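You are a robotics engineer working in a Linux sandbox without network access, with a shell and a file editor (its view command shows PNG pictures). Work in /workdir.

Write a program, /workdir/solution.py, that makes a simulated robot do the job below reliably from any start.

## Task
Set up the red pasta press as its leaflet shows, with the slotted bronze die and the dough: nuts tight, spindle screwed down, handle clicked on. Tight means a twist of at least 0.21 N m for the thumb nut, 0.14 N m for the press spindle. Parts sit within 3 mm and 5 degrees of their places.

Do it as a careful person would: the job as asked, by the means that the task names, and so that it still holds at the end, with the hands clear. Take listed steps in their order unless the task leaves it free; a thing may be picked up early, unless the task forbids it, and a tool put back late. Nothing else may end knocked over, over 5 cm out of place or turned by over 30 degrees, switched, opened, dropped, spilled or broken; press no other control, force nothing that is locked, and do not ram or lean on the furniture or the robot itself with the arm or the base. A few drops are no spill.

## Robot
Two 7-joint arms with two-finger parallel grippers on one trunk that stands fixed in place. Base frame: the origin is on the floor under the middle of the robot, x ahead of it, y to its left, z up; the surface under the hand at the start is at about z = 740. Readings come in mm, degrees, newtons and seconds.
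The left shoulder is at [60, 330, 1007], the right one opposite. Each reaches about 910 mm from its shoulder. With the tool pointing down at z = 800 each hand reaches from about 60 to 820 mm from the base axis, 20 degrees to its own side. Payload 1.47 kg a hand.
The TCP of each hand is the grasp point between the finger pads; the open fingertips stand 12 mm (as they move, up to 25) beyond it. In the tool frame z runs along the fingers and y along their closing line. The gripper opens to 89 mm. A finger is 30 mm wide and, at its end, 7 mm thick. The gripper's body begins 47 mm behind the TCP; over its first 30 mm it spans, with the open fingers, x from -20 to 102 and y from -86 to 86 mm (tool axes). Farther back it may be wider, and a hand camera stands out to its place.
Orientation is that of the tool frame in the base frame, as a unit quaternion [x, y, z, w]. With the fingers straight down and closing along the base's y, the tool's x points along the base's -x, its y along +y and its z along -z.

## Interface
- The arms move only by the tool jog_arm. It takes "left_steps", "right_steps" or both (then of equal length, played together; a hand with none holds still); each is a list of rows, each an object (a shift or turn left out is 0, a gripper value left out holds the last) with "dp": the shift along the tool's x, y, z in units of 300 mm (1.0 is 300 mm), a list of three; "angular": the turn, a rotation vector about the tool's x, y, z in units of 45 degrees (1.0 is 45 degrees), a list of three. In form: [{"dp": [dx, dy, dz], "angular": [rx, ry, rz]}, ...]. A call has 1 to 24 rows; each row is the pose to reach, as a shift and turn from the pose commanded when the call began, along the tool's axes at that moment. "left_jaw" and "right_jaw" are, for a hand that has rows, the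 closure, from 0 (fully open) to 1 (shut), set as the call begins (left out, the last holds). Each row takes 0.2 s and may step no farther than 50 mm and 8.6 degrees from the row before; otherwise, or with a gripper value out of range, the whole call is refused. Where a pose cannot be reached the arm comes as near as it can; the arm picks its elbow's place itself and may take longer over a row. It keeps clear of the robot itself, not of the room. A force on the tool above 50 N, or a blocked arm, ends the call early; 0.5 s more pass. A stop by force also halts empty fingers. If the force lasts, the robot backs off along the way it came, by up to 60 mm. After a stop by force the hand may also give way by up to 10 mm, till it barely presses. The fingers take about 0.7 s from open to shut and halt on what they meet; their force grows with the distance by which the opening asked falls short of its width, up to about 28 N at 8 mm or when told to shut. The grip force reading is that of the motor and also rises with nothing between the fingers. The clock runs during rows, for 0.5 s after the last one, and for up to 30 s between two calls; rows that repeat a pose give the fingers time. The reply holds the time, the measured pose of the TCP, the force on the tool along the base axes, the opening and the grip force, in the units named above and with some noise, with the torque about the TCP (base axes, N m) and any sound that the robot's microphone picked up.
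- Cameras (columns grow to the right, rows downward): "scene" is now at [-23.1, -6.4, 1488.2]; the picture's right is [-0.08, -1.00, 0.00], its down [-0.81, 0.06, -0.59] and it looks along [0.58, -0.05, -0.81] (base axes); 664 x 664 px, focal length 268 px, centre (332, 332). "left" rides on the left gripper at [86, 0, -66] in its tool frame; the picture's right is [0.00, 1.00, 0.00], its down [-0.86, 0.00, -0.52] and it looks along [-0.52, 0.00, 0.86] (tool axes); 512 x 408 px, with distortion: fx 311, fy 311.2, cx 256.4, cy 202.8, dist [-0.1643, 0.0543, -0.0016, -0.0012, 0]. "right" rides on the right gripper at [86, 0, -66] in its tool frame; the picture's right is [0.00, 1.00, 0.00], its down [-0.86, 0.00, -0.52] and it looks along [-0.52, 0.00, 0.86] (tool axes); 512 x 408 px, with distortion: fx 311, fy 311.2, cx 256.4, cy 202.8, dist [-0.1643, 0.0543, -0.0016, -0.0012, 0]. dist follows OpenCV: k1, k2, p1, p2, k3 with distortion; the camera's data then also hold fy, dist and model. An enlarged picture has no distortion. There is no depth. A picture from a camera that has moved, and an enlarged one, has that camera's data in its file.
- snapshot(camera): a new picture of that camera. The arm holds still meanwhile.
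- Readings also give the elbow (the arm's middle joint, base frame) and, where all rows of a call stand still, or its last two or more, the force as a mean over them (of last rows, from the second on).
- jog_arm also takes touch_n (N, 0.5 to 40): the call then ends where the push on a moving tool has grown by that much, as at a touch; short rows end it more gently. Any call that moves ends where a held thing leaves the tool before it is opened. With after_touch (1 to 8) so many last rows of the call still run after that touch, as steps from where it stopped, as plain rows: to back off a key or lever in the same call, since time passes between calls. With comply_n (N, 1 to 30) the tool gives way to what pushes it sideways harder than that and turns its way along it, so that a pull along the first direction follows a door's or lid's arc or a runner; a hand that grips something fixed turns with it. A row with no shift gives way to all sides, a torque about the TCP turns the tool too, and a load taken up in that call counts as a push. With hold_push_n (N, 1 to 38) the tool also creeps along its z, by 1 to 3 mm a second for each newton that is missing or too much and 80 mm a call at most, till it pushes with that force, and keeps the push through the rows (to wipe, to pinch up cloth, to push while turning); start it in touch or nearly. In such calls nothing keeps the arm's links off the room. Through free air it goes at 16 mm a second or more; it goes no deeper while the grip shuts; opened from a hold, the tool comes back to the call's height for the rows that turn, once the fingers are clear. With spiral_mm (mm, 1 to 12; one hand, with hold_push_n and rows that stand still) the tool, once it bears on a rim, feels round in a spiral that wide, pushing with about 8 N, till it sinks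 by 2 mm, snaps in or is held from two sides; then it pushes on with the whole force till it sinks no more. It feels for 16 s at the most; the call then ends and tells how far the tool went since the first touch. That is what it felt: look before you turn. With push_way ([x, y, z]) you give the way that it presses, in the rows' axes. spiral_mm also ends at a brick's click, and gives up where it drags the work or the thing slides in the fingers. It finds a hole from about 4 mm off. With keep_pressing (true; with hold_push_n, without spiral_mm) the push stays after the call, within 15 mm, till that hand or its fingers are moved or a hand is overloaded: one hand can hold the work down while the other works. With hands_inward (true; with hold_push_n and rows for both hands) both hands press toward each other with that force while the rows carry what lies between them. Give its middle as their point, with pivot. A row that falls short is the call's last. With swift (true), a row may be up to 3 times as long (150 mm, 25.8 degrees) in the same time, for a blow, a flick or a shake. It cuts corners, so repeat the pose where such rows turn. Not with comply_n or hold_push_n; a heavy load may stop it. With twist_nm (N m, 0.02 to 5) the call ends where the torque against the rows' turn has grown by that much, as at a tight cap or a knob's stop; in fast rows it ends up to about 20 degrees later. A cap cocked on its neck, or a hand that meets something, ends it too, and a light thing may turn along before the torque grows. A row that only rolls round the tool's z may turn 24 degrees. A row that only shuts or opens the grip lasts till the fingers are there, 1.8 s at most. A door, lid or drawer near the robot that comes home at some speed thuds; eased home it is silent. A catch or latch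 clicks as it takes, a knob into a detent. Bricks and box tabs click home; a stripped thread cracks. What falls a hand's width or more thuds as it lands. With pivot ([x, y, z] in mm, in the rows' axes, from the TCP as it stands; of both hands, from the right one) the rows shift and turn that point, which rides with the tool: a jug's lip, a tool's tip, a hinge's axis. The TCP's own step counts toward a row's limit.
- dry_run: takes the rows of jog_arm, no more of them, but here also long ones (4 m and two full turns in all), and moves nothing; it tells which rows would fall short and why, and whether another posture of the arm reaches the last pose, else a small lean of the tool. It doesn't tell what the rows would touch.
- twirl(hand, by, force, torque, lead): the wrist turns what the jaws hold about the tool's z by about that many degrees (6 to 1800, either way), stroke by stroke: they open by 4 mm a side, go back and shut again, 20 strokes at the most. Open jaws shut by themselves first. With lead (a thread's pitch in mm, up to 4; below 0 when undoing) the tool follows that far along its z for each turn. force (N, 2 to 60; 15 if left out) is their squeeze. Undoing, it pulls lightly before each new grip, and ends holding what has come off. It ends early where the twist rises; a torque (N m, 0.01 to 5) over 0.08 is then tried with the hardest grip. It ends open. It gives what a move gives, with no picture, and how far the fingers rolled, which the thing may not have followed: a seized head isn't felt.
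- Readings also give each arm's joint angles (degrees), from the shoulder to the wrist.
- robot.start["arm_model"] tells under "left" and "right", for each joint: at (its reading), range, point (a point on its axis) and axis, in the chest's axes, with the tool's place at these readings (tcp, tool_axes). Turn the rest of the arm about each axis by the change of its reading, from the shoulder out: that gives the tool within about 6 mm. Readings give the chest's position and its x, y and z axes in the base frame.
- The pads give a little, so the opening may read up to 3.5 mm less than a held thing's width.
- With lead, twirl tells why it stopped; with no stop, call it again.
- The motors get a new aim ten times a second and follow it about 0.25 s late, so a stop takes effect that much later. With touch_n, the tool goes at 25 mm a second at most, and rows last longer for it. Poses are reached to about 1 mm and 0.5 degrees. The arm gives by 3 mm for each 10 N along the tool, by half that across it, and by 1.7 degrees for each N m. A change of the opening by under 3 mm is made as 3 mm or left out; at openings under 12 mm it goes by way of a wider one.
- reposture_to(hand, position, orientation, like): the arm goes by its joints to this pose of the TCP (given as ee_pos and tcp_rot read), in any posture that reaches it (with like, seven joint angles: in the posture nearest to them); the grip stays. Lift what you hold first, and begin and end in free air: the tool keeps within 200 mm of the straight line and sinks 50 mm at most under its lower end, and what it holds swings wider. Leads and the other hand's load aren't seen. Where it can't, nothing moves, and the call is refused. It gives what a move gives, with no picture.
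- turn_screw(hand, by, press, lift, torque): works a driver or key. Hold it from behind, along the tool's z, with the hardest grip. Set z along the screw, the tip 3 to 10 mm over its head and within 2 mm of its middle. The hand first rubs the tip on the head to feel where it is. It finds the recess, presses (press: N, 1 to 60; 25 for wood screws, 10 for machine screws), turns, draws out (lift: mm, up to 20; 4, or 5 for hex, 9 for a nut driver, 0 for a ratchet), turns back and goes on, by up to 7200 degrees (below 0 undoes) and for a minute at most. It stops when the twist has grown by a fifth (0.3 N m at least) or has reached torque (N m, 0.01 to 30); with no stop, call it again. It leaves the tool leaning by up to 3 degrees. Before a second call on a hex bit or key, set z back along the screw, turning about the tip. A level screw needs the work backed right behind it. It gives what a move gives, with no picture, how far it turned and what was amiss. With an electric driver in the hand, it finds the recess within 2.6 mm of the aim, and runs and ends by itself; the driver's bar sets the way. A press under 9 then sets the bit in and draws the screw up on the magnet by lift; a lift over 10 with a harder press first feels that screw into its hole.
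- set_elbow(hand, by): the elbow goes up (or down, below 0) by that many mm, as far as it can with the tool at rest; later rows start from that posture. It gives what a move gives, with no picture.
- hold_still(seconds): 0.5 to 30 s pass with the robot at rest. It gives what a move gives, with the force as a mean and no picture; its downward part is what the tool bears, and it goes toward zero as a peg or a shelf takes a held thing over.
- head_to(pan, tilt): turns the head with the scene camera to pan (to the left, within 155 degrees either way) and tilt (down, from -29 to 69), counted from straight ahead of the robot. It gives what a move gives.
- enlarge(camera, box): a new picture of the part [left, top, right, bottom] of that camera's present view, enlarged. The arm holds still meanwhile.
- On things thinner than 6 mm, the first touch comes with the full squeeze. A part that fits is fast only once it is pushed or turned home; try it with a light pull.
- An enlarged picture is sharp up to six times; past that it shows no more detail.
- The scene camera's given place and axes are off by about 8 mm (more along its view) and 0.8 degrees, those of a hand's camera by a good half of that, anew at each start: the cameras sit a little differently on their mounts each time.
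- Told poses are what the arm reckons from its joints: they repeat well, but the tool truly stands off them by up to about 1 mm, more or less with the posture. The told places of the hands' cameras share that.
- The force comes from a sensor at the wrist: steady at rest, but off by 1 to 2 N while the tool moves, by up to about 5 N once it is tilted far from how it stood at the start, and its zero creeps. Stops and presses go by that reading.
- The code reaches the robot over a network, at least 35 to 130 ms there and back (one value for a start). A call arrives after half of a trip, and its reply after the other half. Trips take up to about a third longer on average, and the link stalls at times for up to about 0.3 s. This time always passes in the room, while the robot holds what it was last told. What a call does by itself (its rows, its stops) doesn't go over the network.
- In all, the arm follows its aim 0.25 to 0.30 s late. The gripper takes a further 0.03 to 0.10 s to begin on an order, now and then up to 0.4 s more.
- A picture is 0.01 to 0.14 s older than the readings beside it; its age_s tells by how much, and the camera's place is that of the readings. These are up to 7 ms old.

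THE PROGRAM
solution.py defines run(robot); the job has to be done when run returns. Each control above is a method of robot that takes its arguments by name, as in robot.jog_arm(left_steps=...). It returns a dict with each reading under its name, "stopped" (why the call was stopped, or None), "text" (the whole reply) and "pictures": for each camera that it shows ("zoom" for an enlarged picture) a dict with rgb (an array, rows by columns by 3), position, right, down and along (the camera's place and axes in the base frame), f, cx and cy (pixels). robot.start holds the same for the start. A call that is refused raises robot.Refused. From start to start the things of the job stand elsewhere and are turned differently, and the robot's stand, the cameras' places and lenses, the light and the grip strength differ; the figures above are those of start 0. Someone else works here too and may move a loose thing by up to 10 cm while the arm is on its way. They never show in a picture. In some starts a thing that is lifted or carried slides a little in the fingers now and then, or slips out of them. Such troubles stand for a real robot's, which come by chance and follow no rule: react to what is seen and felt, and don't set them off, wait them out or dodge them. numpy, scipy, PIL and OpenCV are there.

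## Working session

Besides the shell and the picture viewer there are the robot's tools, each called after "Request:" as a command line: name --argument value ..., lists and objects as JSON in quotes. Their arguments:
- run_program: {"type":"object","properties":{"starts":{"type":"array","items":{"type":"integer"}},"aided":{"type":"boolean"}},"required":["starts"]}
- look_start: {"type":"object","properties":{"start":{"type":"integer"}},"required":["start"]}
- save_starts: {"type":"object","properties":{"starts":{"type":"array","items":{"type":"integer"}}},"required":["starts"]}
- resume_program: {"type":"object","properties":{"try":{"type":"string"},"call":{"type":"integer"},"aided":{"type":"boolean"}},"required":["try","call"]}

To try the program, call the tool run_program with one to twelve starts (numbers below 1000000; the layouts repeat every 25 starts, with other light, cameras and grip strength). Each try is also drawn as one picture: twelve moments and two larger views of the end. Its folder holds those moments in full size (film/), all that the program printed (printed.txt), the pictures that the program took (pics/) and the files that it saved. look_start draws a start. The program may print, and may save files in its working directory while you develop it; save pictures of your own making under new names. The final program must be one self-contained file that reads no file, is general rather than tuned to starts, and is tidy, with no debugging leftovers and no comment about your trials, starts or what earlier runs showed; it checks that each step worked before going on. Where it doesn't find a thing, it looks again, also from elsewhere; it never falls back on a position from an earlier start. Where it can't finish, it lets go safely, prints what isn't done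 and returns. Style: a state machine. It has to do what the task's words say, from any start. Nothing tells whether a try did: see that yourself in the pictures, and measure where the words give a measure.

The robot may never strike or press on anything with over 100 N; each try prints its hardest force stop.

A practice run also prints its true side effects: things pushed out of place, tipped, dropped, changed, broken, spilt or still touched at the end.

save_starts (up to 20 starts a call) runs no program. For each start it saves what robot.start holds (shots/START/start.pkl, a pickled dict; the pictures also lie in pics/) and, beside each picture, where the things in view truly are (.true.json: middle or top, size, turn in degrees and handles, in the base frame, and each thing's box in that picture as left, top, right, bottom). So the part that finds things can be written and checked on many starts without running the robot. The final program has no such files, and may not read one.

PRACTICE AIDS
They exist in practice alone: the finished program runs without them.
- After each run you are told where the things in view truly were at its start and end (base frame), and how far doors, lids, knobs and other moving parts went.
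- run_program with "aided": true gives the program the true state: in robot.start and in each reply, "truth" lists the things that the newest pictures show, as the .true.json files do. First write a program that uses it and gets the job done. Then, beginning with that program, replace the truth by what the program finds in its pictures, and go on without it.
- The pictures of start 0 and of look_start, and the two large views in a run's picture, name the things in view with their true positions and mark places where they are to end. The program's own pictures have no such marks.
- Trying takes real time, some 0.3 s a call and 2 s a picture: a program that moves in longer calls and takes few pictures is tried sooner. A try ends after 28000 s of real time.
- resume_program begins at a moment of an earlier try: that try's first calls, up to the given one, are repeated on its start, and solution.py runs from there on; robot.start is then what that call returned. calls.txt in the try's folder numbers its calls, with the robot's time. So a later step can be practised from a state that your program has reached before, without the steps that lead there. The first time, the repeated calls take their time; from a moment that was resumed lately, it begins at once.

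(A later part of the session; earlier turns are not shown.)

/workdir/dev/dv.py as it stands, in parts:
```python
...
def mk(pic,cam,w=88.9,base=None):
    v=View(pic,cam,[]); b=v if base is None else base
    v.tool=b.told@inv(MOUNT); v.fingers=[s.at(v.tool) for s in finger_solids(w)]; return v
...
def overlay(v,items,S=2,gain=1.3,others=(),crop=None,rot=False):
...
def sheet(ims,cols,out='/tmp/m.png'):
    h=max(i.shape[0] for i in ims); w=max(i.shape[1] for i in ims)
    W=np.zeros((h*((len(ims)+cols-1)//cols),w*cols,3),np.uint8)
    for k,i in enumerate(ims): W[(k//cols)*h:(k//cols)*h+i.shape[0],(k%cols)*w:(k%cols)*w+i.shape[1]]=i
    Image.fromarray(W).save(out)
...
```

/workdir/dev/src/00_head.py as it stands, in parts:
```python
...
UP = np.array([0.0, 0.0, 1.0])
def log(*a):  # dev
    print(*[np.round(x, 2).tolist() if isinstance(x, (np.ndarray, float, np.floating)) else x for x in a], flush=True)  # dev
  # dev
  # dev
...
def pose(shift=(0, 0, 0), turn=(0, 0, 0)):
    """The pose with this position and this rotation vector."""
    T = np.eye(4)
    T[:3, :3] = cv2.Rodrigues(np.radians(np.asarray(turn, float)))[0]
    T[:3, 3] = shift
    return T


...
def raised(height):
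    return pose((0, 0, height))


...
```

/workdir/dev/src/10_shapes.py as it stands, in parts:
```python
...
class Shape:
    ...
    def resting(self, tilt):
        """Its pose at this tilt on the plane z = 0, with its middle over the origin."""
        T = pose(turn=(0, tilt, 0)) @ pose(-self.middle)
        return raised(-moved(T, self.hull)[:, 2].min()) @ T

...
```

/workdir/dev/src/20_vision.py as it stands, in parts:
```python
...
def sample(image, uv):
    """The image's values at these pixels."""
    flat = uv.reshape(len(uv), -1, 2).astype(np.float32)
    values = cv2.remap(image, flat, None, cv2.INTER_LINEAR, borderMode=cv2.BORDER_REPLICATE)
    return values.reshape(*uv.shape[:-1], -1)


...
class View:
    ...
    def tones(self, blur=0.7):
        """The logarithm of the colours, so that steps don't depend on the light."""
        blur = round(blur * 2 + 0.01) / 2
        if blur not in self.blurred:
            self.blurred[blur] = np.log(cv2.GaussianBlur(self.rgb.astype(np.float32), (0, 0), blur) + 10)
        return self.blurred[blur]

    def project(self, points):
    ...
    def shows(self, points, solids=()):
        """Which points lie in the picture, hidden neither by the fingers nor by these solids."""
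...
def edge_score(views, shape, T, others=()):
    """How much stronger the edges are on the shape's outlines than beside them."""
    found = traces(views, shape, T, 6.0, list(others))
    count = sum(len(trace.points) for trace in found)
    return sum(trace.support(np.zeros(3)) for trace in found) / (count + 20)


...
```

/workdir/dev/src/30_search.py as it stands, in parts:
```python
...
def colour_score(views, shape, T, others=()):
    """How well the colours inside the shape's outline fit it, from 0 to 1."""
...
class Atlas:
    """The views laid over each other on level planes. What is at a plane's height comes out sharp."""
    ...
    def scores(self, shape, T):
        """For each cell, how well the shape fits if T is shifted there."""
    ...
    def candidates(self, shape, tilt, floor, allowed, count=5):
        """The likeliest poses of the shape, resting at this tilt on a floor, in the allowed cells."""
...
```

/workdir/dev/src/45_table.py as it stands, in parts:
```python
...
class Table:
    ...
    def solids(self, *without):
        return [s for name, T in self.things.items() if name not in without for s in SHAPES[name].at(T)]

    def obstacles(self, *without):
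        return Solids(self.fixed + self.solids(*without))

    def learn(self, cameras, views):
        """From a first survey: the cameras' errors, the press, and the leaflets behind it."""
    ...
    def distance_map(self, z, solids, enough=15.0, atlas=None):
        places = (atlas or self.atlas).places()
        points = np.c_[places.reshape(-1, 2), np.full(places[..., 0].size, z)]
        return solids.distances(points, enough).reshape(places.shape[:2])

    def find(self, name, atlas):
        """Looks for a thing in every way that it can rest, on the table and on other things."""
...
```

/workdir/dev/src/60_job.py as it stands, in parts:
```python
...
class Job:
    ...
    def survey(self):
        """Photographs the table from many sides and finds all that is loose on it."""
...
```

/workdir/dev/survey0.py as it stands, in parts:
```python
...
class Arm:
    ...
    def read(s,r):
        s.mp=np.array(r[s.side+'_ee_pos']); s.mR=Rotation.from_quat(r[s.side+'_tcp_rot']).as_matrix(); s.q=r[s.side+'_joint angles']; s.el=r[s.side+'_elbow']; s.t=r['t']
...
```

```bash
cd /workdir/dev; cat src/40_arm.py src/45_table.py
```

```text
# ---------------------------------------------------------------- the arms

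DOWN = pose(turn=(0, 180, 0))
CAMERA = np.array([86.0, 0.0, -66.0])
OPEN = 88.9


def tool_pose(coords):
    """The tool's pose from its position, its lean about x and y, and its yaw."""
    return pose(coords[:3], (*coords[3:5], 0)) @ spun(coords[5]) @ DOWN


def gap(A, B):
    """The distance and the angle between two poses."""
    return norm(A[:3, 3] - B[:3, 3]), norm(turn_of(inv(A) @ B))


class Arm:
    """One arm with its gripper and camera."""

    UPPER, FORE, WRIST, OFFSET = 297.7, 351.2, 247.0, 76.0
    SPAN, THICK = 644.0, 62.0

    def __init__(self, robot, side):
        self.robot, self.side, self.sign = robot, side, 1 if side == 'left' else -1
        self.shoulder = np.add(robot.start['chest position'], (60, 330 * self.sign, 0))
        self.camera = Camera()
        self.heard = ''
        self.note(robot.start)
        self.aim = self.tcp

    def note(self, reply):
        turn = Rotation.from_quat(reply[self.side + '_tcp_rot']).as_rotvec(degrees=True)
        self.tcp = pose(reply[self.side + '_ee_pos'], turn)
        self.width = reply[self.side + '_gripper_width']
        self.force = np.array(reply[self.side + '_force'])
        self.torque = np.array(reply[self.side + '_torque'])
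        self.heard += ''.join(line for line in reply['text'].splitlines() if line.startswith('heard'))
        self.reply = reply  # dev

    def forearm(self, T):
        """For a tool pose: the wrist joint's place, seen from the shoulder, and the forearm's direction."""
        z = T[:3, 2]
        line = T[:3, 3] - self.WRIST * z - self.shoulder
        line = line - self.OFFSET * unit(line - (line @ z) * z)
        span = norm(line)
        droop = np.arccos(min(1.0, (span ** 2 + self.FORE ** 2 - self.UPPER ** 2) / (2 * span * self.FORE)))
        slope = np.arcsin(line[2] / span) - droop
        return line, np.append(unit(line[:2]) * np.cos(slope), np.sin(slope))

    def posture(self, T):
        """For a tool pose: the reach to spare, the wrist's roll, and its bend down from the forearm."""
        line, way = self.forearm(T)
        bend = np.degrees(np.arcsin(way[2]) - np.arcsin(T[2, 2].clip(-1, 1)))
        return self.SPAN - norm(line), heading(-way @ T[:3, :2]) % 360, bend

    def clearance(self, T, points, obstacles, enough=15.0):
        """How far these points of the tool, its wrist and the forearm keep from the obstacles."""
        line, way = self.forearm(T)
        bones = np.vstack([moved(T, np.outer((-195, -225, -255), UP)),
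                           self.shoulder + line - np.outer((0, 50, 100, 150, 200), way)])
        return min(obstacles.clearance(moved(T, points), enough),
                   obstacles.clearance(bones, enough + self.THICK) - self.THICK)

    def reaches(self, T):
        spare, roll, bend = self.posture(T)
        return spare >= 0 and 22 < roll < 338 and bend > 10

    def within_reach(self, T):
        """T, leaned away from the shoulder as far as the reach demands."""
        outward = unit(np.cross(T[:3, 3] - self.shoulder, UP))
        for _ in range(12):
            spare = self.posture(T)[0]
            if spare >= 0:
                break
            T = about(T[:3, 3], outward * (0.1 - spare / 4.5)) @ T
        return T

    def coords(self, T):
        """Position, lean and yaw of T, the yaw counted on without a jump inside the wrist's range."""
        lean = swing(-UP, T[:3, 2])
        yaw = heading(-(pose(turn=-lean) @ T)[:3, 0])
        rough = heading(T[:3, 3] - self.shoulder) + self.posture(T)[1]
        return np.r_[T[:3, 3], lean[:2], rough + (yaw - rough + 180) % 360 - 180]

    def play(self, poses, opening=None, **options):
        """Runs the tool through the poses. Tells whether a touch or a twist ended the move."""
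        if opening is not None:
            options[self.side + '_jaw'] = float(np.clip(1 - opening / OPEN, 0, 1))
        poses = list(poses) + [poses[-1]] * 2
        while poses:
            part, poses = poses[:20], poses[20:]
            steps = [inv(self.aim) @ T for T in part]
            rows = [{'dp': (S[:3, 3] / 300).tolist(), 'angular': (turn_of(S) / 45).tolist()} for S in steps]
            reply = self.robot.jog_arm(**{self.side + '_steps': rows}, **options)
            self.note(reply)
            stop = reply['stopped'] or ''
            if stop or 'short by' in reply['text']:
                self.aim = self.tcp
                if 'asked' in stop:
                    return True
                log('   text:', [l for l in reply['text'].splitlines() if not l.startswith(('left_', 'right_', 'chest', 'head '))])  # dev
                raise Trouble(stop or 'the arm fell short')
            self.aim = part[-1]
        self.aim = self.tcp
        return False

    def straight(self, goal, step=12.0, **options):
        """Moves along a line, by at most step mm a row."""
        distance, angle = gap(self.aim, goal)
        start, end = self.coords(self.aim), self.coords(goal)
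        shares = np.linspace(0, 1, int(max(distance / step, angle / min(step / 2, 7.0))) + 2)[1:]
        return self.play([tool_pose(start + share * (end - start)) for share in shares], **options)

    def settle_on(self, goal):
        """Takes out what is left between the tool and a goal close by."""
        for _ in range(3):
            distance, angle = gap(self.tcp, goal)
            if distance < 0.25 and angle < 0.25:
                break
            self.straight(goal, 5.0)

    def set_jaws(self, opening):
        try:
            self.play([self.aim] * 2, opening)
        except Trouble as trouble:
            if 'left the tool' not in str(trouble):
                raise
            self.play([self.aim] * 2)

    def view(self, picture):
        return View(picture, self.camera, [s.at(self.tcp) for s in finger_solids(self.width)])

    def look(self):
        return self.view(self.robot.snapshot(camera=self.side)['pictures'][self.side])

    def look_closer(self, wide, points, margin=8.0):
        """An enlarged view of the part of the wide view that holds these points."""
        uv = wide.project(points)
        border = margin * wide.focal[0] / norm(points.mean(0) - wide.eye)
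        low = np.clip(uv.min(0) - border, 0, wide.size - 60)
        high = np.clip(uv.max(0) + border, low + 60, wide.size)
        reply = self.robot.enlarge(camera=self.side, box=np.r_[low, high].astype(int).tolist())
        return self.view(reply['pictures']['zoom'])


# ---------------------------------------------------------------- the table

SHAPES = {'press': PRESS, 'block': BLOCK, 'spare die': SPARE_DIE, 'die': DIE, 'bridge': BRIDGE,
          'piston': PISTON, 'dough': DOUGH, 'handle': HANDLE, 'first nut': NUT, 'second nut': NUT,
          'barrel': BARREL, 'spindle': SPINDLE}
FLOORS = (0.0, 26.0, 11.5, 74.0)
RESTING = (3, 3, 0, 0, 0, 3)
LEANING = (3, 3, 3, 6, 6, 4)
LIKELY, SURE = 0.07, 0.14


class Table:
    """What is known about the things on the table."""

    def __init__(self):
        self.things = {}
        self.fixed = [box((100, 1200), (-900, 900), (TABLE - 200, TABLE))]
        self.atlas = self.clutter = None

    def solids(self, *without):
        return [s for name, T in self.things.items() if name not in without for s in SHAPES[name].at(T)]

    def obstacles(self, *without):
        return Solids(self.fixed + self.solids(*without))

    def learn(self, cameras, views):
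        """From a first survey: the cameras' errors, the press, and the leaflets behind it."""
        points = calibrate_by_features(cameras, views)
        top = np.mgrid[330:600:15, -120:220:15, TABLE:TABLE + 1].reshape(3, -1).T
        for camera in cameras:
            camera.cast = np.median(np.vstack([sample(view.tones(), view.project(top))[view.shows(top)]
                                               for view in views if view.camera is camera]), axis=0)
        self.find('press', Atlas(views))
        if 'press' not in self.things:
            raise Trouble('the press is not to be seen')
        self.fixed[1:] = backdrop(points[(points[:, 0] > self.things['press'][0, 3] + 60)
                                         & (points[:, 2] > TABLE + 30) & (norm(points) < 1800)])

    def refine(self, cameras, views):
        """Corrects the cameras' errors on the things that were found."""
        names = [name for name in self.things if SHAPES[name] is not SPINDLE]
        things = [[SHAPES[name], self.things[name]] for name in names]
        calibrate_by_shapes(cameras, views, things)
        self.things.update({name: T for name, (_, T) in zip(names, things)})

    def take_stock(self, views, keep):
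        """Finds everything anew, except the things to keep."""
        self.things = {name: self.things[name] for name in keep}
        self.atlas = Atlas(views, self.solids())
        for name in SHAPES:
            if name not in keep:
                self.find(name, self.atlas)
        busy = np.maximum(self.atlas.level(TABLE)['busy'], self.atlas.level(TABLE + 15)['busy']) > 0.5
        busy &= self.distance_map(TABLE + 10, Solids(self.solids())) >= 15
        self.clutter = distance_transform_edt(~binary_opening(busy, np.ones((7, 7)))) * Atlas.CELL

    def distance_map(self, z, solids, enough=15.0, atlas=None):
        places = (atlas or self.atlas).places()
        points = np.c_[places.reshape(-1, 2), np.full(places[..., 0].size, z)]
        return solids.distances(points, enough).reshape(places.shape[:2])

    def find(self, name, atlas):
        """Looks for a thing in every way that it can rest, on the table and on other things."""
        shape, views, others, obstacles = SHAPES[name], atlas.views, self.solids(), self.obstacles()
        best, found = LIKELY, None
        for tilt, floor in itertools.product(shape.tilts, np.add(FLOORS, TABLE)):
            allowed = ((self.distance_map(floor - 3, obstacles, 1, atlas) < 0)
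                       & (self.distance_map(floor + 8, obstacles, 6, atlas) >= 6))
            for T in atlas.candidates(shape, tilt, floor, allowed) if allowed.any() else ():
                T = fit(views, shape, T, RESTING, others)
                score = match(views, shape, T, others)
                if score > best and obstacles.clearance(moved(T, shape.hull)) > -10:
                    best, found = score, T
            if best > SURE:
                break
        if found is not None:
            leaning = fit(views, shape, found, LEANING, others)
            if (abs((moved(leaning, shape.middle) - moved(found, shape.middle))[2]) > 2.5
                    or norm(swing(leaning[:3, 2], found[:3, 2])) > 6) and match(views, shape, leaning, others) > best:
                found = leaning
            self.things[name] = found
        log('  found', name, best, *(() if found is None else (moved(found, shape.middle), found[:3, 2])))  # dev

    def from_clutter(self, points):
        """How far the low ones of these points keep from things of unknown shape."""
        cells = np.rint((points[points[:, 2] < TABLE + 40, :2] - self.atlas.low) / Atlas.CELL).astype(int)
        return self.clutter[tuple(np.clip(cells, 0, self.atlas.size - 1).T)].min(initial=99.0)

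    def free_spot(self, name):
        """The roomiest place on the table that both hands reach with ease."""
        places = self.atlas.places()
        room = np.minimum(self.clutter, self.distance_map(TABLE + 10, Solids(self.solids(name)), 110))
        room = np.minimum(room, 110) - 0.05 * norm(places - (450, 0))
        room[(np.abs(places - (440, 0)) > (90, 150)).any(-1)] = -99
        return np.append(places.reshape(-1, 2)[room.argmax()], TABLE)


def backdrop(points):
    """A slab behind the plane that most of these points lie on, if there is one."""
    if len(points) < 30:
        return []
    trios = points[np.random.default_rng(0).integers(len(points), size=(300, 3))]
    normals = unit(np.cross(trios[:, 1] - trios[:, 0], trios[:, 2] - trios[:, 0]))
    close = np.abs(np.einsum('tni,ti->tn', points - trios[:, :1], normals)) < 4
    inliers = points[close[np.argmax(close.sum(1) * (np.abs(normals[:, 0]) > 0.5))]]
    normal = np.linalg.svd(inliers - inliers.mean(0), full_matrices=False)[2][2]
    face = pose(inliers.mean(0), swing((1, 0, 0), normal * np.sign(normal[0])))
    return [box((0, 200), (-800, 800), (-200, 240)).at(face)]
```

```bash
cd /workdir/dev; cat src/50_plan.py; cat build.py dv.py data.py t12.py
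```

```text
# ---------------------------------------------------------------- planning

Hold = collections.namedtuple('Hold', 'cost part opening')
Transfer = collections.namedtuple('Transfer', 'cost arm grip pick place')
BACK = 45.0
MOST_LEAN = 57.0


def lean_of(T):
    return np.degrees(np.arccos(np.clip(-T[..., 2, 2], -1, 1)))


def stroke_room(arm, part, grip, most=300):
    """How far the arm can turn a part clockwise from this pose."""
    for angle in range(10, most + 1, 10):
        if not arm.reaches(part @ spun(-angle) @ grip.tool):
            return angle - 10
    return most


class Station:
    """A place where a part is taken or left. It rates the ways of holding the part there.

    rise: how far the part has to go straight up. turn: the clockwise turn that is wanted there.
    """

    def __init__(self, table, name, poses, rise=20.0, turn=0):
        self.table, self.poses, self.rise, self.turn = table, np.array(poses), rise, turn
        self.obstacles = table.obstacles(name)
        self.known = {}

    def least_cost(self, grip):
        lean = lean_of(self.poses @ grip.tool).min()
        return lean / 15 if lean < MOST_LEAN else np.inf

    def best(self, arm, grip):
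        """The best hold with this arm and grip; its cost is infinite if there is none."""
        key = arm.side, grip.tool.tobytes()
            best = Hold(np.inf, None, None)
            for cost, k in sorted((self.ease(arm, grip, part), k) for k, part in enumerate(self.poses)):
                for play, extra in ((16, 0.0), (7, 0.8)):
                    if cost + extra < best.cost:
                        opening = min(grip.width + play, OPEN)
                        total = cost + extra + self.tightness(arm, self.poses[k] @ grip.tool, grip.width, opening)
                        best = Hold(total, self.poses[k], opening) if total < best.cost else best
            self.known[key] = best

    def ease(self, arm, grip, part):
        """The cost of the arm's posture."""
        tool = part @ grip.tool
        top = raised(self.rise) @ tool
        if lean_of(tool) > MOST_LEAN or not (arm.reaches(tool) and arm.reaches(top)):
            return np.inf
        spare, roll, _ = arm.posture(top)
        cost = lean_of(tool) / 15 + max(0, 12 - spare) / 8
        if self.turn:
            room = stroke_room(arm, part, grip, self.turn)
            return cost + 3 * (1 - room / self.turn) if room >= 40 else np.inf
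        return cost + abs(roll - 180) / 300

    def tightness(self, arm, tool, width, opening):
        """The cost of what stands near the hand as it comes, shuts and goes."""
        shut, wide = hand_points(round(width)), hand_points(round(opening))
        if min(arm.clearance(tool, points, self.obstacles, 2) for points in (shut, wide)) < 1.2:
            return np.inf
        way = [(arm.within_reach(tool @ raised(-back)), wide) for back in (10, 25, BACK)]
        way += [(arm.within_reach(raised(up) @ tool), shut) for up in (12, 30, 60)]
        room = min(arm.clearance(T, points, self.obstacles, 10) for T, points in way)
        if room < 2:
            return np.inf
        return (10 - room) / 2 + max(0, 8 - self.table.from_clutter(moved(tool, wide))) / 4


def plan_transfer(arms, choices, source, target, limit=40.0):
    """The cheapest way to take a part at one station and leave it at another, or None."""
    best = None
    for grip, arm in itertools.product(choices, arms):
        if grip.cost + source.least_cost(grip) + target.least_cost(grip) < limit:
            pick = source.best(arm, grip)
            if grip.cost + pick.cost + target.least_cost(grip) < limit:
                place = target.best(arm, grip)
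                if grip.cost + pick.cost + place.cost < limit:
                    limit = grip.cost + pick.cost + place.cost
                    best = Transfer(limit, arm, grip, pick, place)
    return best


def stopovers(table, name):
    """Stations for every way of laying a part down on a free spot."""
    shape, spot = SHAPES[name], pose(table.free_spot(name))
    for tilt in shape.tilts:
        for yaw in range(0, 360 if tilt % 180 else 180 if shape.folds else 1, 30):
            yield Station(table, name, shape.alike(spot @ spun(yaw) @ shape.resting(tilt)))


def sweep(arm, start, goal, points, obstacles):
    """Rows from start to goal, shorter where it is tight, and the least clearance on the way."""
    first, last = arm.coords(start), arm.coords(goal)
    length = max(norm((last - first)[:3]), 6 * norm((last - first)[3:]), 1e-3)
    share, rows, rooms = 0.0, [start], [arm.clearance(start, points, obstacles, 35)]
    while share < 1:
        step = np.clip(1.2 * rooms[-1], 6, 42) / length
        for _ in range(8):
            T = arm.within_reach(tool_pose(first + min(1.0, share + step) * (last - first)))
            if gap(rows[-1], T)[1] < 7.5:
                break
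            step *= 0.7
        share += step
        rows.append(T)
        rooms.append(arm.clearance(T, points, obstacles, 35))
    return rows, min(rooms)


def plan_route(arm, goal, points, obstacles):
    """Rows that go up, across and down to the goal, no higher than needed to pass well clear."""
    start, routes = arm.aim, []
    lowest = max(start[2, 3], goal[2, 3])
    for height in np.arange(lowest, max(lowest + 1, 1150), 25):
        over_start, over_goal = (arm.within_reach(raised(height - T[2, 3]) @ T) for T in (start, goal))
        routes.append((*sweep(arm, over_start, over_goal, points, obstacles), over_start, over_goal))
        if routes[-1][1] >= 25:
            break
    across, room, over_start, over_goal = max(routes, key=lambda route: route[1])
    up, room_up = sweep(arm, start, over_start, points, obstacles)
    down, room_down = sweep(arm, over_goal, goal, points, obstacles)
    if min(room, room_up, room_down) < min(0.0, arm.clearance(start, points, obstacles) - 2):
        log('   route', room, room_up, room_down)  # dev
        raise Trouble('there is no clear way')
    return (up[1:] if over_start[2, 3] > start[2, 3] + 1 else []) + across + down[1:]


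import glob,sys
s=''.join(open(f).read() for f in sorted(glob.glob('/workdir/dev/src/*.py')))
if 'final' in sys.argv: s=''.join(l for l in s.splitlines(True) if not l.rstrip().endswith('# dev'))
for a in sys.argv[1:]:
    if a.endswith('.py'): s+='\n\n'+open(a).read()
open('/workdir/solution.py','w').write(s); print(len(s.splitlines()),'lines')
import glob,sys,time,pickle
sys.path.insert(0,'/workdir/dev')
for f in sorted(glob.glob('/workdir/dev/src/*.py')): exec(compile(open(f).read(),f,'exec'))
import data
from PIL import Image
np.set_printoptions(precision=2, suppress=True, linewidth=200)
MOUNT=np.eye(4); MOUNT[:3,:3]=np.array([[0,1,0],[-.8561,0,-.5168],[-.5168,0,.8561]]).T; MOUNT[:3,3]=(86,0,-66)
def mk(pic,cam,w=88.9,base=None):
    v=View(pic,cam,[]); b=v if base is None else base
    v.tool=b.told@inv(MOUNT); v.fingers=[s.at(v.tool) for s in finger_solids(w)]; return v
def cam(e):
    c=Camera(); c.error=np.array(e,float); return c
def overlay(v,items,S=2,gain=1.3,others=(),crop=None,rot=False):
    im=cv2.resize(np.clip(255*(v.rgb/255.*gain)**.7,0,255).astype(np.uint8),None,fx=S,fy=S,interpolation=cv2.INTER_CUBIC)
    for sh,T in items:
        t=Trace(v,sh,T,2,list(others))
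        if len(t.points):
            for u in (t.uv+.5)*S-.5: cv2.circle(im,(int(round(u[0]*8)),int(round(u[1]*8))),7,(0,255,0),-1,cv2.LINE_AA,3)
    if crop is not None:
        u=(v.project(crop[0])*S).astype(int); h=crop[1]; im=np.pad(im,((h,h),(h,h),(0,0))); u=np.clip(u,0,np.array(im.shape[1::-1])-2*h); im=im[u[1]:u[1]+2*h,u[0]:u[0]+2*h]
    return im[::-1,::-1] if rot else im
def sheet(ims,cols,out='/tmp/m.png'):
    h=max(i.shape[0] for i in ims); w=max(i.shape[1] for i in ims)
    W=np.zeros((h*((len(ims)+cols-1)//cols),w*cols,3),np.uint8)
    for k,i in enumerate(ims): W[(k//cols)*h:(k//cols)*h+i.shape[0],(k%cols)*w:(k%cols)*w+i.shape[1]]=i
    Image.fromarray(W).save(out)
def P(run,n): return data.load(glob.glob(f'/workdir/runs/{run}/pics/{n:03d}_*.png')[0])
def scene(s):
    e,th,pts=pickle.load(open('/workdir/dev/cal.pkl','rb'))[s]; S=data.survey(s); C={k:cam(e[k]) for k in S}
    vs=[mk(p,C[k]) for k in S for p in S[k]]; G=np.mgrid[330:760:15,-150:250:15].reshape(2,-1).T; G=np.c_[G,np.full(len(G),740.)]
    for c in C.values(): c.cast=np.median(np.vstack([sample(v.tones(),v.project(G[v.shows(G)])) for v in vs if v.camera is c]),0)
    return C,vs,[[globals()[n],T] for n,T in th],pts
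import json,glob,re,numpy as np
from PIL import Image
def load(path):
    d=json.load(open(path[:-4]+'.json')); d['rgb']=np.array(Image.open(path).convert('RGB')); return d
def rundir(s): return '/workdir/runs/016_start1' if s==1 else f'/workdir/runs/017_start{s}'
def survey(s):
    out={'left':[],'right':[]}
    for f in sorted(glob.glob(rundir(s)+'/pics/*.png')):
        n,c=f.split('/')[-1][:-4].split('_')
        if c in out and int(n)>0: out[c].append(load(f))
    return out
def truth(s):
    T={}
    for f in glob.glob(f'/workdir/shots/{s}/pics/*.true.json'):
        for t in json.load(open(f))['things']:
            if 'centre' in t: T[(t['name'],tuple(t['centre']))]=t
    T=list(T.values())
    if s==1: T.append(dict(name='press spindle',centre=[702,72,756],yaw=9))
    if s==6: T.append(dict(name='four-hole die',centre=[495,230,749],yaw=9))
    return T
from dv import *
class Fake:
    start=pickle.load(open('/workdir/shots/1/start.pkl','rb'))
def stock(s):
    S=data.survey(s); J=Job(Fake); C=[a.camera for a in J.arms]; vs=[mk(p,c) for k,c in zip(S,C) for p in S[k]]
    J.table.learn(C,vs); J.table.take_stock(vs,['press']); J.table.refine(C,vs)
    J.table.atlas.views=[]; J.table.atlas.levels={}
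    pickle.dump((J.table.things,[(x.place,x.half) for x in J.table.fixed],J.table.clutter),open(f'/workdir/dev/stock{s}.pkl','wb'))
if __name__=='__main__':
  import io,contextlib
  for s in map(int,sys.argv[1:]):
    t0=time.time(); f=io.StringIO()
    with contextlib.redirect_stdout(f): stock(s)
    th=pickle.load(open(f'/workdir/dev/stock{s}.pkl','rb'))[0]; tr=data.truth(s); line=''
    for l in f.getvalue().splitlines():
        n=[k for k in SHAPES if l.startswith('  found '+k+' ')][0]; sc=l.split(n)[1].split()[0]
        c=[t['centre'] for t in tr if n.split()[-1] in t['name'] and ('four' in t['name'])==(n=='spare die')]
        e=min(norm(moved(th[n],SHAPES[n].middle)-x) for x in c) if n in th and c and n not in('press','block') else 0
        line+=f" {n[:4]} {sc[1:]}"+(' MISSING' if n not in th else f' ERR{e:.0f}' if e>3 else '')
    print(s,line,'%.0fs'%(time.time()-t0),flush=True)
```

```bash
cd /workdir/dev; cat src/60_job.py
```

```text
# ---------------------------------------------------------------- the job

# Heights of a part's foot over the table: where it meets the press (entry), where the hand's
# push ends (set), and where it sits when done (home). It is centred on its guide, x aside.
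Step = collections.namedtuple('Step', 'name guide x entry set home spots lead twist', defaults=(0, 0))
NUT_SPOTS = [(raised(8), 28, (5.5, 3.5, 1.5, -0.5), 0)]
STEPS = [
    Step('die', 'press', 0, 79, 74, 74, [(raised(12), 50, (5, 3, 1), 0)]),
    Step('barrel', 'die', 0, 92, 82, 82, [(raised(50), 50, (14, 6), 0)]),
    Step('dough', 'barrel', 0, 157, 128, 92, [(raised(40), 39, (8, 4, 0), 0)]),
    Step('piston', 'barrel', 0, 157, 142, 142,
         [(raised(22), 20, (4, 2, 0, -2), 0), (raised(5), 41, (3, 1), 3)]),
    Step('bridge', 'press', 0, 201, 175, 175,
         [(pose((x, 0, 7)), 28, (5, 3, 1, -1), (x / 22) ** 2) for x in (0, -20, 20, -40, 40, -58, 58)]),
    Step('first nut', 'press', POST, 201, 196, 189, NUT_SPOTS, 1.25, 0.3),
    Step('second nut', 'press', -POST, 201, 196, 189, NUT_SPOTS, 1.25, 0.3),
    Step('spindle', 'bridge', 0, 189, 186, 170,
         [(raised(55), 28, (10, 7, 5, 3), 0), (raised(28), 12, (5, 3), 0.5), (raised(79), 12, (5, 3), 3)]
         + [(pose((x, 0, 38), (side, 0, 0)), 76, (4, 1, -1.5), 4) for x in (0, -8, 8) for side in (90, -90)],
         4.0, 0.2),
    Step('handle', 'spindle', 0, 246, 237, 235, [(raised(12), 26, (8, 5, 2), 0)]),
]
DOUGH_SQUEEZE = 33.5
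# Camera places, yaws and leans of the left hand's survey; the right hand mirrors them.
SURVEY = [((400, 80, 1160), 10, 0), ((540, 30, 1160), 90, -10), ((450, 190, 1140), 170, -31),
          ((690, 190, 1145), 170, -31), ((690, 10, 1145), 150, -31), ((500, 0, 1140), 170, -25),
          ((600, 300, 1130), 270, 0)]
# Where to aim next when a part lands on a rim: along and across the camera's line of sight.
AIMS = [(0, 0), (1.2, 0), (-1.2, 0), (0, 1.2), (0, -1.2), (2.4, 0), (-2.4, 0),
        (1.5, 1.5), (-1.5, -1.5), (1.5, -1.5), (-1.5, 1.5)]
IN_HAND = (2, 0.3, 1.5, 0.3, 3, 0.3)
SEEN = 0.08
MOST_TROUBLES, MOST_FETCHES = 8, 12


class Job:
    """The state machine. Each state is a method that returns the next state."""

    def __init__(self, robot):
        self.arms = [Arm(robot, 'left'), Arm(robot, 'right')]
        self.table = Table()
        self.done = 0
        self.arm = self.grip = self.transfer = None
        self.troubles = self.fetches = self.surveys = 0

    def run(self):
        state = self.survey
        while state:
            log(self.arms[0].robot.hold_still(seconds=0.5)['t'] if 0 else max(a.reply['t'] for a in self.arms), state.__name__, self.step.name if self.done < len(STEPS) else '')  # dev
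            try:
                state = state()
            except Trouble as trouble:
                print(f'{self.step.name}: {trouble}')
                self.troubles += 1
                state = self.recover if self.troubles < MOST_TROUBLES else self.give_up

    @property
    def step(self):
        return STEPS[min(self.done, len(STEPS) - 1)]

    @property
    def shape(self):
        return SHAPES[self.step.name]

    @functools.lru_cache(maxsize=None)
    def choices(self, name):
        return grips(SHAPES[name], self.step.spots)

    def goal(self, height, guide=None):
        """The pose of the present part in the press, with its foot at this height."""
        guide = self.table.things[self.step.guide] if guide is None else guide
        axes = guide if self.step.guide == 'press' else self.table.things['press']
        return pose((*guide[:2, 3], TABLE + height), (0, 0, heading(axes[:, 0]))) @ pose((self.step.x, 0, 0))

    def press_station(self):
        step = self.step
        return Station(self.table, step.name, self.shape.alike(self.goal(step.set)), step.entry + 12 - step.set,
                       turn=120 if self.shape is SPINDLE else 0)

    def held_pose(self):
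        return self.arm.tcp @ inv(self.grip.tool)

    def travel(self, arm, goal, opening=None):
        """Takes a hand, with what it holds, to a goal clear of everything."""
        carrying = self.grip is not None and arm is self.arm
        points = hand_points(round(arm.width if opening is None else opening))
        if carrying:
            points = np.vstack([points, moved(inv(self.grip.tool), self.shape.hull)])
        obstacles = self.table.obstacles(*[self.step.name] * carrying)
        arm.play(plan_route(arm, arm.within_reach(goal), points, obstacles), opening)

    def park(self, arm):
        goal = tool_pose((380, 380 * arm.sign, 1130, 0, 0, 180))
        if gap(arm.tcp, goal)[0] > 20:
            self.travel(arm, goal)

    def use(self, arm):
        """Makes this the working arm, with the other one out of the way."""
        self.park(self.arms[arm is self.arms[0]])
        self.arm = arm

    def close_views(self, *things):
        """A wide and an enlarged view of these (shape, pose) pairs from where the hand is."""
        wide = self.arm.look()
        return [wide, self.arm.look_closer(wide, np.vstack([moved(T, shape.hull) for shape, T in things]))]

    def grasp(self, hold, grip):
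        """Comes down over the part from BACK above it, and shuts the fingers on it."""
        arm, tool = self.arm, hold.part @ grip.tool
        arm.straight(arm.within_reach(tool @ raised(-BACK + 8)), 8.0)
        if arm.straight(tool, 4.0, touch_n=4):
            if gap(arm.tcp, tool)[0] > 3.5:
                raise Trouble('the fingers met something on the way in')
            arm.straight(raised(1.5) @ arm.tcp)
        grip = grip._replace(tool=inv(hold.part) @ arm.tcp)
        arm.set_jaws(DOUGH_SQUEEZE if self.shape is DOUGH else 0)
        log('   grasp', gap(arm.tcp, tool)[0], 'w', arm.width, arm.reply[arm.side + '_finger_force'], arm.force)  # dev
        if not self.holds(grip):
            raise Trouble('the fingers did not shut on it')
        return grip

    def holds(self, grip):
        if self.shape is DOUGH:
            return DOUGH_SQUEEZE + 0.6 < self.arm.width < grip.width + 2
        return grip.width - 4 < self.arm.width < grip.width + 3

    def let_go(self, opening):
        """Opens the fingers and draws them back; the part stays where it is."""
        self.grip = None
        self.arm.set_jaws(opening)
        self.arm.straight(self.arm.within_reach(self.arm.tcp @ raised(-BACK)), 8.0)

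    def measure_grip(self, views):
        """Finds how the part sits in the fingers. Tells whether that is about as believed."""
        shape, tool, others = self.shape, self.arm.tcp, self.table.solids(self.step.name)
        believed = self.held_pose()
        part = fit(views, shape, believed, IN_HAND, others, tool)
        score = match(views[1:], shape, part, others)
        for tilt in () if score > 2 * SEEN else (0, -10, 10, -20, 20, -32, 32):
            start = about(moved(tool, (0, 0, 15)), tool[:3, 1] * tilt) @ believed
            other = fit(views, shape, start, IN_HAND, others, tool, reach=12.0)
            if (other_score := match(views[1:], shape, other, others)) > 1.2 * score:
                part, score = other, other_score
        log('   in hand', score, (moved(part, shape.middle) - moved(believed, shape.middle)) @ tool[:3, :3], turn_of(part @ inv(believed)) @ tool[:3, :3], 'w', self.arm.width, self.arm.force)  # dev
        if score < SEEN or not self.holds(self.grip):
            raise Trouble('it is not in the fingers as it should be')
        self.grip = self.grip._replace(tool=inv(part) @ tool)
        distance, angle = gap(part, believed)
        return distance < 4 and angle < 5

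    # The states.

    def survey(self):
        """Photographs the table from many sides and finds all that is loose on it."""
        views, shift = [], 25 * np.array([np.sin(self.surveys * 2.4), np.sin(self.surveys * 1.3), 0])
        for arm in self.arms:
            self.use(arm)
            for place, yaw, pitch in SURVEY:
                T = spun(yaw * arm.sign) @ pose(turn=(0, -pitch, 0)) @ DOWN
                self.travel(arm, pose(np.multiply(place, (1, arm.sign, 1)) + shift - moved(T, CAMERA)) @ T, OPEN)
                views.append(arm.look())
        self.surveys += 1
        cameras, first = [arm.camera for arm in self.arms], 'press' not in self.table.things
        if first:
            self.table.learn(cameras, views)
        self.table.take_stock(views, ['press'] + [step.name for step in STEPS[:self.done]])
        if first:
            self.table.refine(cameras, views)
            log('  cameras', *[c.error for c in cameras], self.table.things['press'][:3, 3], heading(self.table.things['press'][:, 0]))  # dev
        return self.choose

    def choose(self):
        """Plans how to bring the present part to the press, by way of a free spot if need be."""
        name, table = self.step.name, self.table
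        if name not in table.things:
            raise Trouble('it is not to be seen')
        choices, press = self.choices(name), self.press_station()
        source = Station(table, name, self.shape.alike(table.things[name]))
        self.transfer = plan_transfer(self.arms, choices, source, press)
        self.then, limit = self.seat, self.transfer.cost - 3 if self.transfer else 60.0
        for stop in stopovers(table, name) if limit > 2 else ():
            onward = plan_transfer(self.arms, choices, stop, press, limit)
            first = onward and plan_transfer(self.arms, choices, source, stop, limit - onward.cost)
            if first:
                self.transfer, self.then, limit = first, self.put_down, first.cost + onward.cost
        if not self.transfer:
            raise Trouble('no hand can get at it')
        t = self.transfer  # dev
        log('   plan', t.arm.side, self.then.__name__, 'cost', float(t.grip.cost), t.pick.cost, t.place.cost, 'w', t.grip.width, t.pick.opening, t.place.opening, t.arm.coords(t.pick.part @ t.grip.tool).round(), t.arm.coords(t.place.part @ t.grip.tool).round())  # dev
        return self.fetch

    def fetch(self):
        """Goes over the part, makes sure that it is still there, grips and lifts it."""
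        name, shape, (_, arm, grip, pick, _) = self.step.name, self.shape, self.transfer
        self.fetches += 1
        if self.fetches > MOST_FETCHES:
            return self.give_up
        self.use(arm)
        self.travel(arm, pick.part @ grip.tool @ raised(-BACK), pick.opening)
        views, others = self.close_views((shape, pick.part)), self.table.solids(name)
        part = fit(views, shape, pick.part, RESTING, others, reach=6.0)
        score = match(views[1:], shape, part, others)
        log('   look', score, part[:3, 3] - pick.part[:3, 3], turn_of(part @ inv(pick.part)))  # dev
        if score < SEEN:
            raise Trouble('it is not where it was')
        self.table.things[name] = part
        self.grip = self.grasp(pick._replace(part=part), grip)
        arm.straight(raised(20) @ arm.tcp, 6.0)
        return self.then

    def put_down(self):
        """Lays the part on the free spot, to take it again with another grip or hand."""
        arm, place = self.arm, self.transfer.place
        self.travel(arm, raised(20) @ place.part @ self.grip.tool)
        self.measure_grip(self.close_views((self.shape, self.held_pose())))
        tool = place.part @ self.grip.tool
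        arm.straight(raised(8) @ tool, 6.0)
        arm.straight(raised(-4) @ tool, 2.0, touch_n=3)
        self.table.things[self.step.name] = place.part
        self.let_go(place.opening)
        return self.choose

    def seat(self):
        """Lines the part up over its place and lowers it until it is in."""
        step, arm, place = self.step, self.arm, self.transfer.place
        above = raised(step.entry + 12 - step.set)
        self.travel(arm, above @ place.part @ self.grip.tool)
        for aim in AIMS:
            views = self.close_views((self.shape, self.held_pose()), (self.shape, place.part))
            if not self.measure_grip(views):
                return self.rethink
            others = self.table.solids(step.name, step.guide) + self.shape.at(self.held_pose())
            guide = fit(views, SHAPES[step.guide], self.table.things[step.guide], (1, 1, 0, 0, 0, 0), others)
            across = arm.tcp[:3, 1]
            shift = (self.goal(step.set, guide) - place.part)[:3, 3] + aim[0] * np.cross(across, UP) + aim[1] * across
            tool = pose(shift) @ place.part @ self.grip.tool
            arm.settle_on(raised(step.entry + 3 - step.set) @ tool)
            touched = arm.straight(raised(0 if self.shape is DOUGH else -4) @ tool, 2.0, touch_n=3)
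            short = self.held_pose()[2, 3] - TABLE - step.set
            log('   seat', aim, guide[:2, 3] - self.table.things[step.guide][:2, 3], touched, 'short', short, arm.force)  # dev
            if short < min(2.5, (step.entry - step.set) / 2):
                self.table.things[step.name] = pose(shift) @ place.part
                if self.shape is SPINDLE:
                    return self.screw
                self.let_go(place.opening)
                return self.screw if step.lead else self.click if self.shape is HANDLE else self.check
            arm.straight(above @ tool, 6.0)
        raise Trouble('it does not go in')

    def rethink(self):
        """The part has shifted in the fingers: seat it as it is held now, or lay it down."""
        place = self.press_station().best(self.arm, self.grip)
        if place.part is None:
            raise Trouble('it has shifted in the fingers')
        self.troubles += 0.25
        self.transfer = self.transfer._replace(place=place)
        return self.seat if self.troubles < MOST_TROUBLES else self.give_up

    def screw(self):
        """Turns the part down its thread, stroke by stroke, until it is tight."""
        step, table = self.step, self.table
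        centre, turned = table.things[step.name][:2, 3], 0.0

        def part_pose():
            return pose((*centre, TABLE + max(step.home, step.set - step.lead * turned / 360)))

        if self.grip:
            turned += self.stroke(self.held_pose(), self.grip, 120)[0]
            self.let_go(self.transfer.place.opening)
        station = Station(table, step.name, self.shape.alike(raised(step.home - step.set) @ part_pose()),
                          step.set - step.home, turn=300)
        hold, arm, grip = min(((station.best(arm, grip), arm, grip) for grip in self.choices(step.name)
                               for arm in self.arms if grip.width == 28 and station.least_cost(grip) < 2.5),
                              key=lambda way: way[0].cost + way[2].cost)
        if hold.part is None:
            raise Trouble('no hand can turn it')
        start, angle = spun(heading(hold.part[:, 0])), stroke_room(arm, hold.part, grip)
        log('   screw', arm.side, hold.cost, float(grip.cost), angle, arm.coords(hold.part @ grip.tool).round())  # dev
        self.use(arm)
        self.travel(arm, part_pose() @ start @ grip.tool @ raised(-BACK), hold.opening)
        self.grasp(hold._replace(part=part_pose() @ start), grip)
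        while turned < 360 * ((step.set - step.home) / step.lead + 3):
            by, tight = self.stroke(part_pose() @ start, grip, angle)
            turned += by
            table.things[step.name] = part_pose()
            if tight:
                self.let_go(hold.opening)
                return self.check
            arm.set_jaws(hold.opening)
            arm.play([part_pose() @ start @ spun(-a) @ grip.tool for a in np.linspace(by, 0, int(by / 7) + 2)])
            arm.settle_on(part_pose() @ start @ grip.tool)
            arm.set_jaws(0)
            if not self.holds(grip):
                raise Trouble('it is gone from its thread')
        raise Trouble('it does not get tight')

    def stroke(self, part, grip, most):
        """One clockwise stroke. Gives the angle turned, and whether the part got tight."""
        arm, step, before = self.arm, self.step, self.arm.coords(self.arm.tcp)[5]
        angles = np.arange(7, min(most, stroke_room(arm, part, grip)) + 1, 7)
        sink = np.minimum(step.lead * angles / 360, part[2, 3] - TABLE - step.home)
        f0, t0 = arm.force, arm.torque  # dev
        tight = arm.play([raised(-s) @ part @ spun(-a) @ grip.tool for a, s in zip(angles, sink)], twist_nm=step.twist)
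        log('   stroke', before - arm.coords(arm.tcp)[5], tight, part[2, 3] - TABLE, f0, t0, '->', arm.force, arm.torque, arm.heard)  # dev
        return before - arm.coords(arm.tcp)[5], tight

    def click(self):
        """Presses the handle down with the shut fingers until it snaps on."""
        top, table = self.table.things['handle'], self.table
        station = Station(table, 'handle', [top @ spun(yaw) for yaw in range(0, 360, 15)], rise=12.0)
        hold, arm, grip = min(((station.best(arm, grip), arm, grip) for grip in pushes(30) for arm in self.arms),
                              key=lambda way: way[0].cost)
        if hold.part is None:
            raise Trouble('no hand can press on it')
        self.use(arm)
        tool, arm.heard = hold.part @ grip.tool, ''
        self.travel(arm, raised(25) @ tool)
        arm.set_jaws(0)
        arm.settle_on(raised(10) @ tool)
        free, depth = arm.force, 0
        arm.straight(raised(-5) @ tool, 1.5, touch_n=3)
        while not arm.heard and depth < 20 and (arm.force - free)[2] < 44:
            arm.straight(raised(-1.2) @ arm.aim)
            depth += 1.2
            log('   push', arm.tcp[2, 3] - tool[2, 3], arm.force - free, arm.heard)  # dev
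        arm.straight(raised(depth + 10) @ arm.aim, 5.0)
        if not arm.heard:
            raise Trouble('it does not click on')
        return self.check

    def check(self):
        """Looks whether the part sits where it belongs."""
        step, arm, shape = self.step, self.arm, self.shape
        home, others = self.goal(step.home), self.table.solids(step.name)
        self.travel(arm, arm.tcp @ raised(-20), OPEN)
        views = self.close_views((shape, home))
        part = fit(views, shape, home, (2, 2, 0, 0, 0, 2), others)
        score = match(views[1:], shape, part, others)
        log('   check', score, part[:3, 3] - home[:3, 3], turn_of(part @ inv(home))[2])  # dev
        if score < SEEN or norm((part - home)[:3, 3]) > 2.8:
            raise Trouble('it does not sit right')
        self.table.things[step.name] = part
        self.done += 1
        self.troubles = self.fetches = 0
        return self.choose if self.done < len(STEPS) else self.finish

    def recover(self):
        raise SystemExit  # dev

    def give_up(self):
        print('Not done:', ', '.join(step.name for step in STEPS[self.done:]))

    def finish(self):
        for arm in self.arms:
            self.park(arm)
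        print('The press is set up.')


def run(robot):
    Job(robot).run()
```

```bash
cd /workdir/dev; export OMP_NUM_THREADS=1; python3 - <<'E'
import re
p='src/00_head.py'; s=open(p).read()
s=s.replace("np.round(x, 2).tolist() if isinstance(x, (np.ndarray, float, np.floating))","np.round(np.asarray(x, float), 2).tolist() if isinstance(x, (np.ndarray, float, np.floating))")
open(p,'w').write(s)
E
cat > t13.py <<'E'
from dv import *
from t12 import Fake
s=11
S=data.survey(s); J=Job(Fake); C=[a.camera for a in J.arms]; vs=[mk(p,c) for k,c in zip(S,C) for p in S[k]]
T=J.table; T.learn(C,vs); T.atlas=Atlas(vs,T.solids())
for n in ('block','spare die','die'): T.find(n,T.atlas)
ob=T.obstacles(); allowed=(T.distance_map(737,ob,1)<0)&(T.distance_map(748,ob,6)>=6)
sc=T.atlas.scores(DOUGH,raised(740)@DOUGH.resting(0))
for X in T.atlas.candidates(DOUGH,0,740,allowed,15):
    c=np.rint((X[:2,3]-T.atlas.low)/2).astype(int)
    Y=fit(vs,DOUGH,X,RESTING,T.solids()); print(X[:2,3],sc[tuple(c)],edge_score(vs,DOUGH,Y,T.solids()),colour_score(vs,DOUGH,Y,T.solids()))
X=pose((505,-177,740)); Y=fit(vs,DOUGH,X,RESTING,T.solids()); print('true',Y[:2,3],sc[tuple(np.rint((X[:2,3]-T.atlas.low)/2).astype(int))],edge_score(vs,DOUGH,Y,T.solids()),colour_score(vs,DOUGH,Y,T.solids()))
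ims=[overlay(v,[(DOUGH,Y)],2,crop=(Y[:3,3]+UP*30,120)) for v in vs]
sheet(ims,5)
for v in vs:
    p=Y[:3,3][None]+UP*50
    if v.shows(p)[0]: t=(sample(v.tones(),v.project(p))-v.camera.cast)[0]; print(t@np.float32([[1, 0, 1], [-1, -1, 0], [0, 1, 0]]))
E
python3 t13.py
```

```text
  found press 0.22 [640.67, 39.53, 840.15] [0.0, -0.0, 1.0]
  found block 0.31 [654.73, -116.45, 753.0] [-0.0, 0.0, 1.0]
  found spare die 0.35 [495.23, 229.31, 749.0] [0.0, -0.0, 1.0]
  found die 0.25 [619.19, 222.38, 749.0] [-0.0, -0.0, 1.0]
[ 500. -154.] 0.17982155 0.029067613 0.24037576
[ 298. -152.] 0.1473409 0.011883567 0.28221968
[ 318. -124.] 0.13668124 0.008569354 0.26606098
[316. -50.] 0.10562926 0.04638435 0.18523747
[ 446. -120.] 0.0967027 0.013896029 0.18418519
[ 458. -116.] 0.09613554 0.017192274 0.1839346
[314.   0.] 0.09128762 0.012246776 0.15961443
[314.  48.] 0.08444525 0.030942995 0.14490066
[ 554. -162.] 0.07837378 0.030897083 0.09000715
[324. 214.] 0.07087219 0.0056276796 0.12277393
[320. 158.] 0.07145159 -0.0015295674 0.1110642
[322. 174.] 0.069396205 0.012565941 0.11196183
[326. 140.] 0.06828086 0.01607265 0.11496975
[ 552. -114.] 0.065106586 0.027379006 0.104843184
[362. 176.] 0.063550115 0.029234855 0.10101633
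true [ 506.73 -178.45] 0.11745087 0.36975574 0.3670841
[-0.31  0.07  0.64]
[-0.31  0.05  0.79]
[-0.31  0.05  0.8 ]
[-0.31  0.05  0.77]
[-0.33  0.01  0.65]
[-0.36 -0.01  0.65]
[-0.32 -0.01  0.65]
[-0.29 -0.03  0.58]
[-0.35 -0.02  0.65]
[-0.29 -0.02  0.62]
[-0.31 -0.01  0.65]
```

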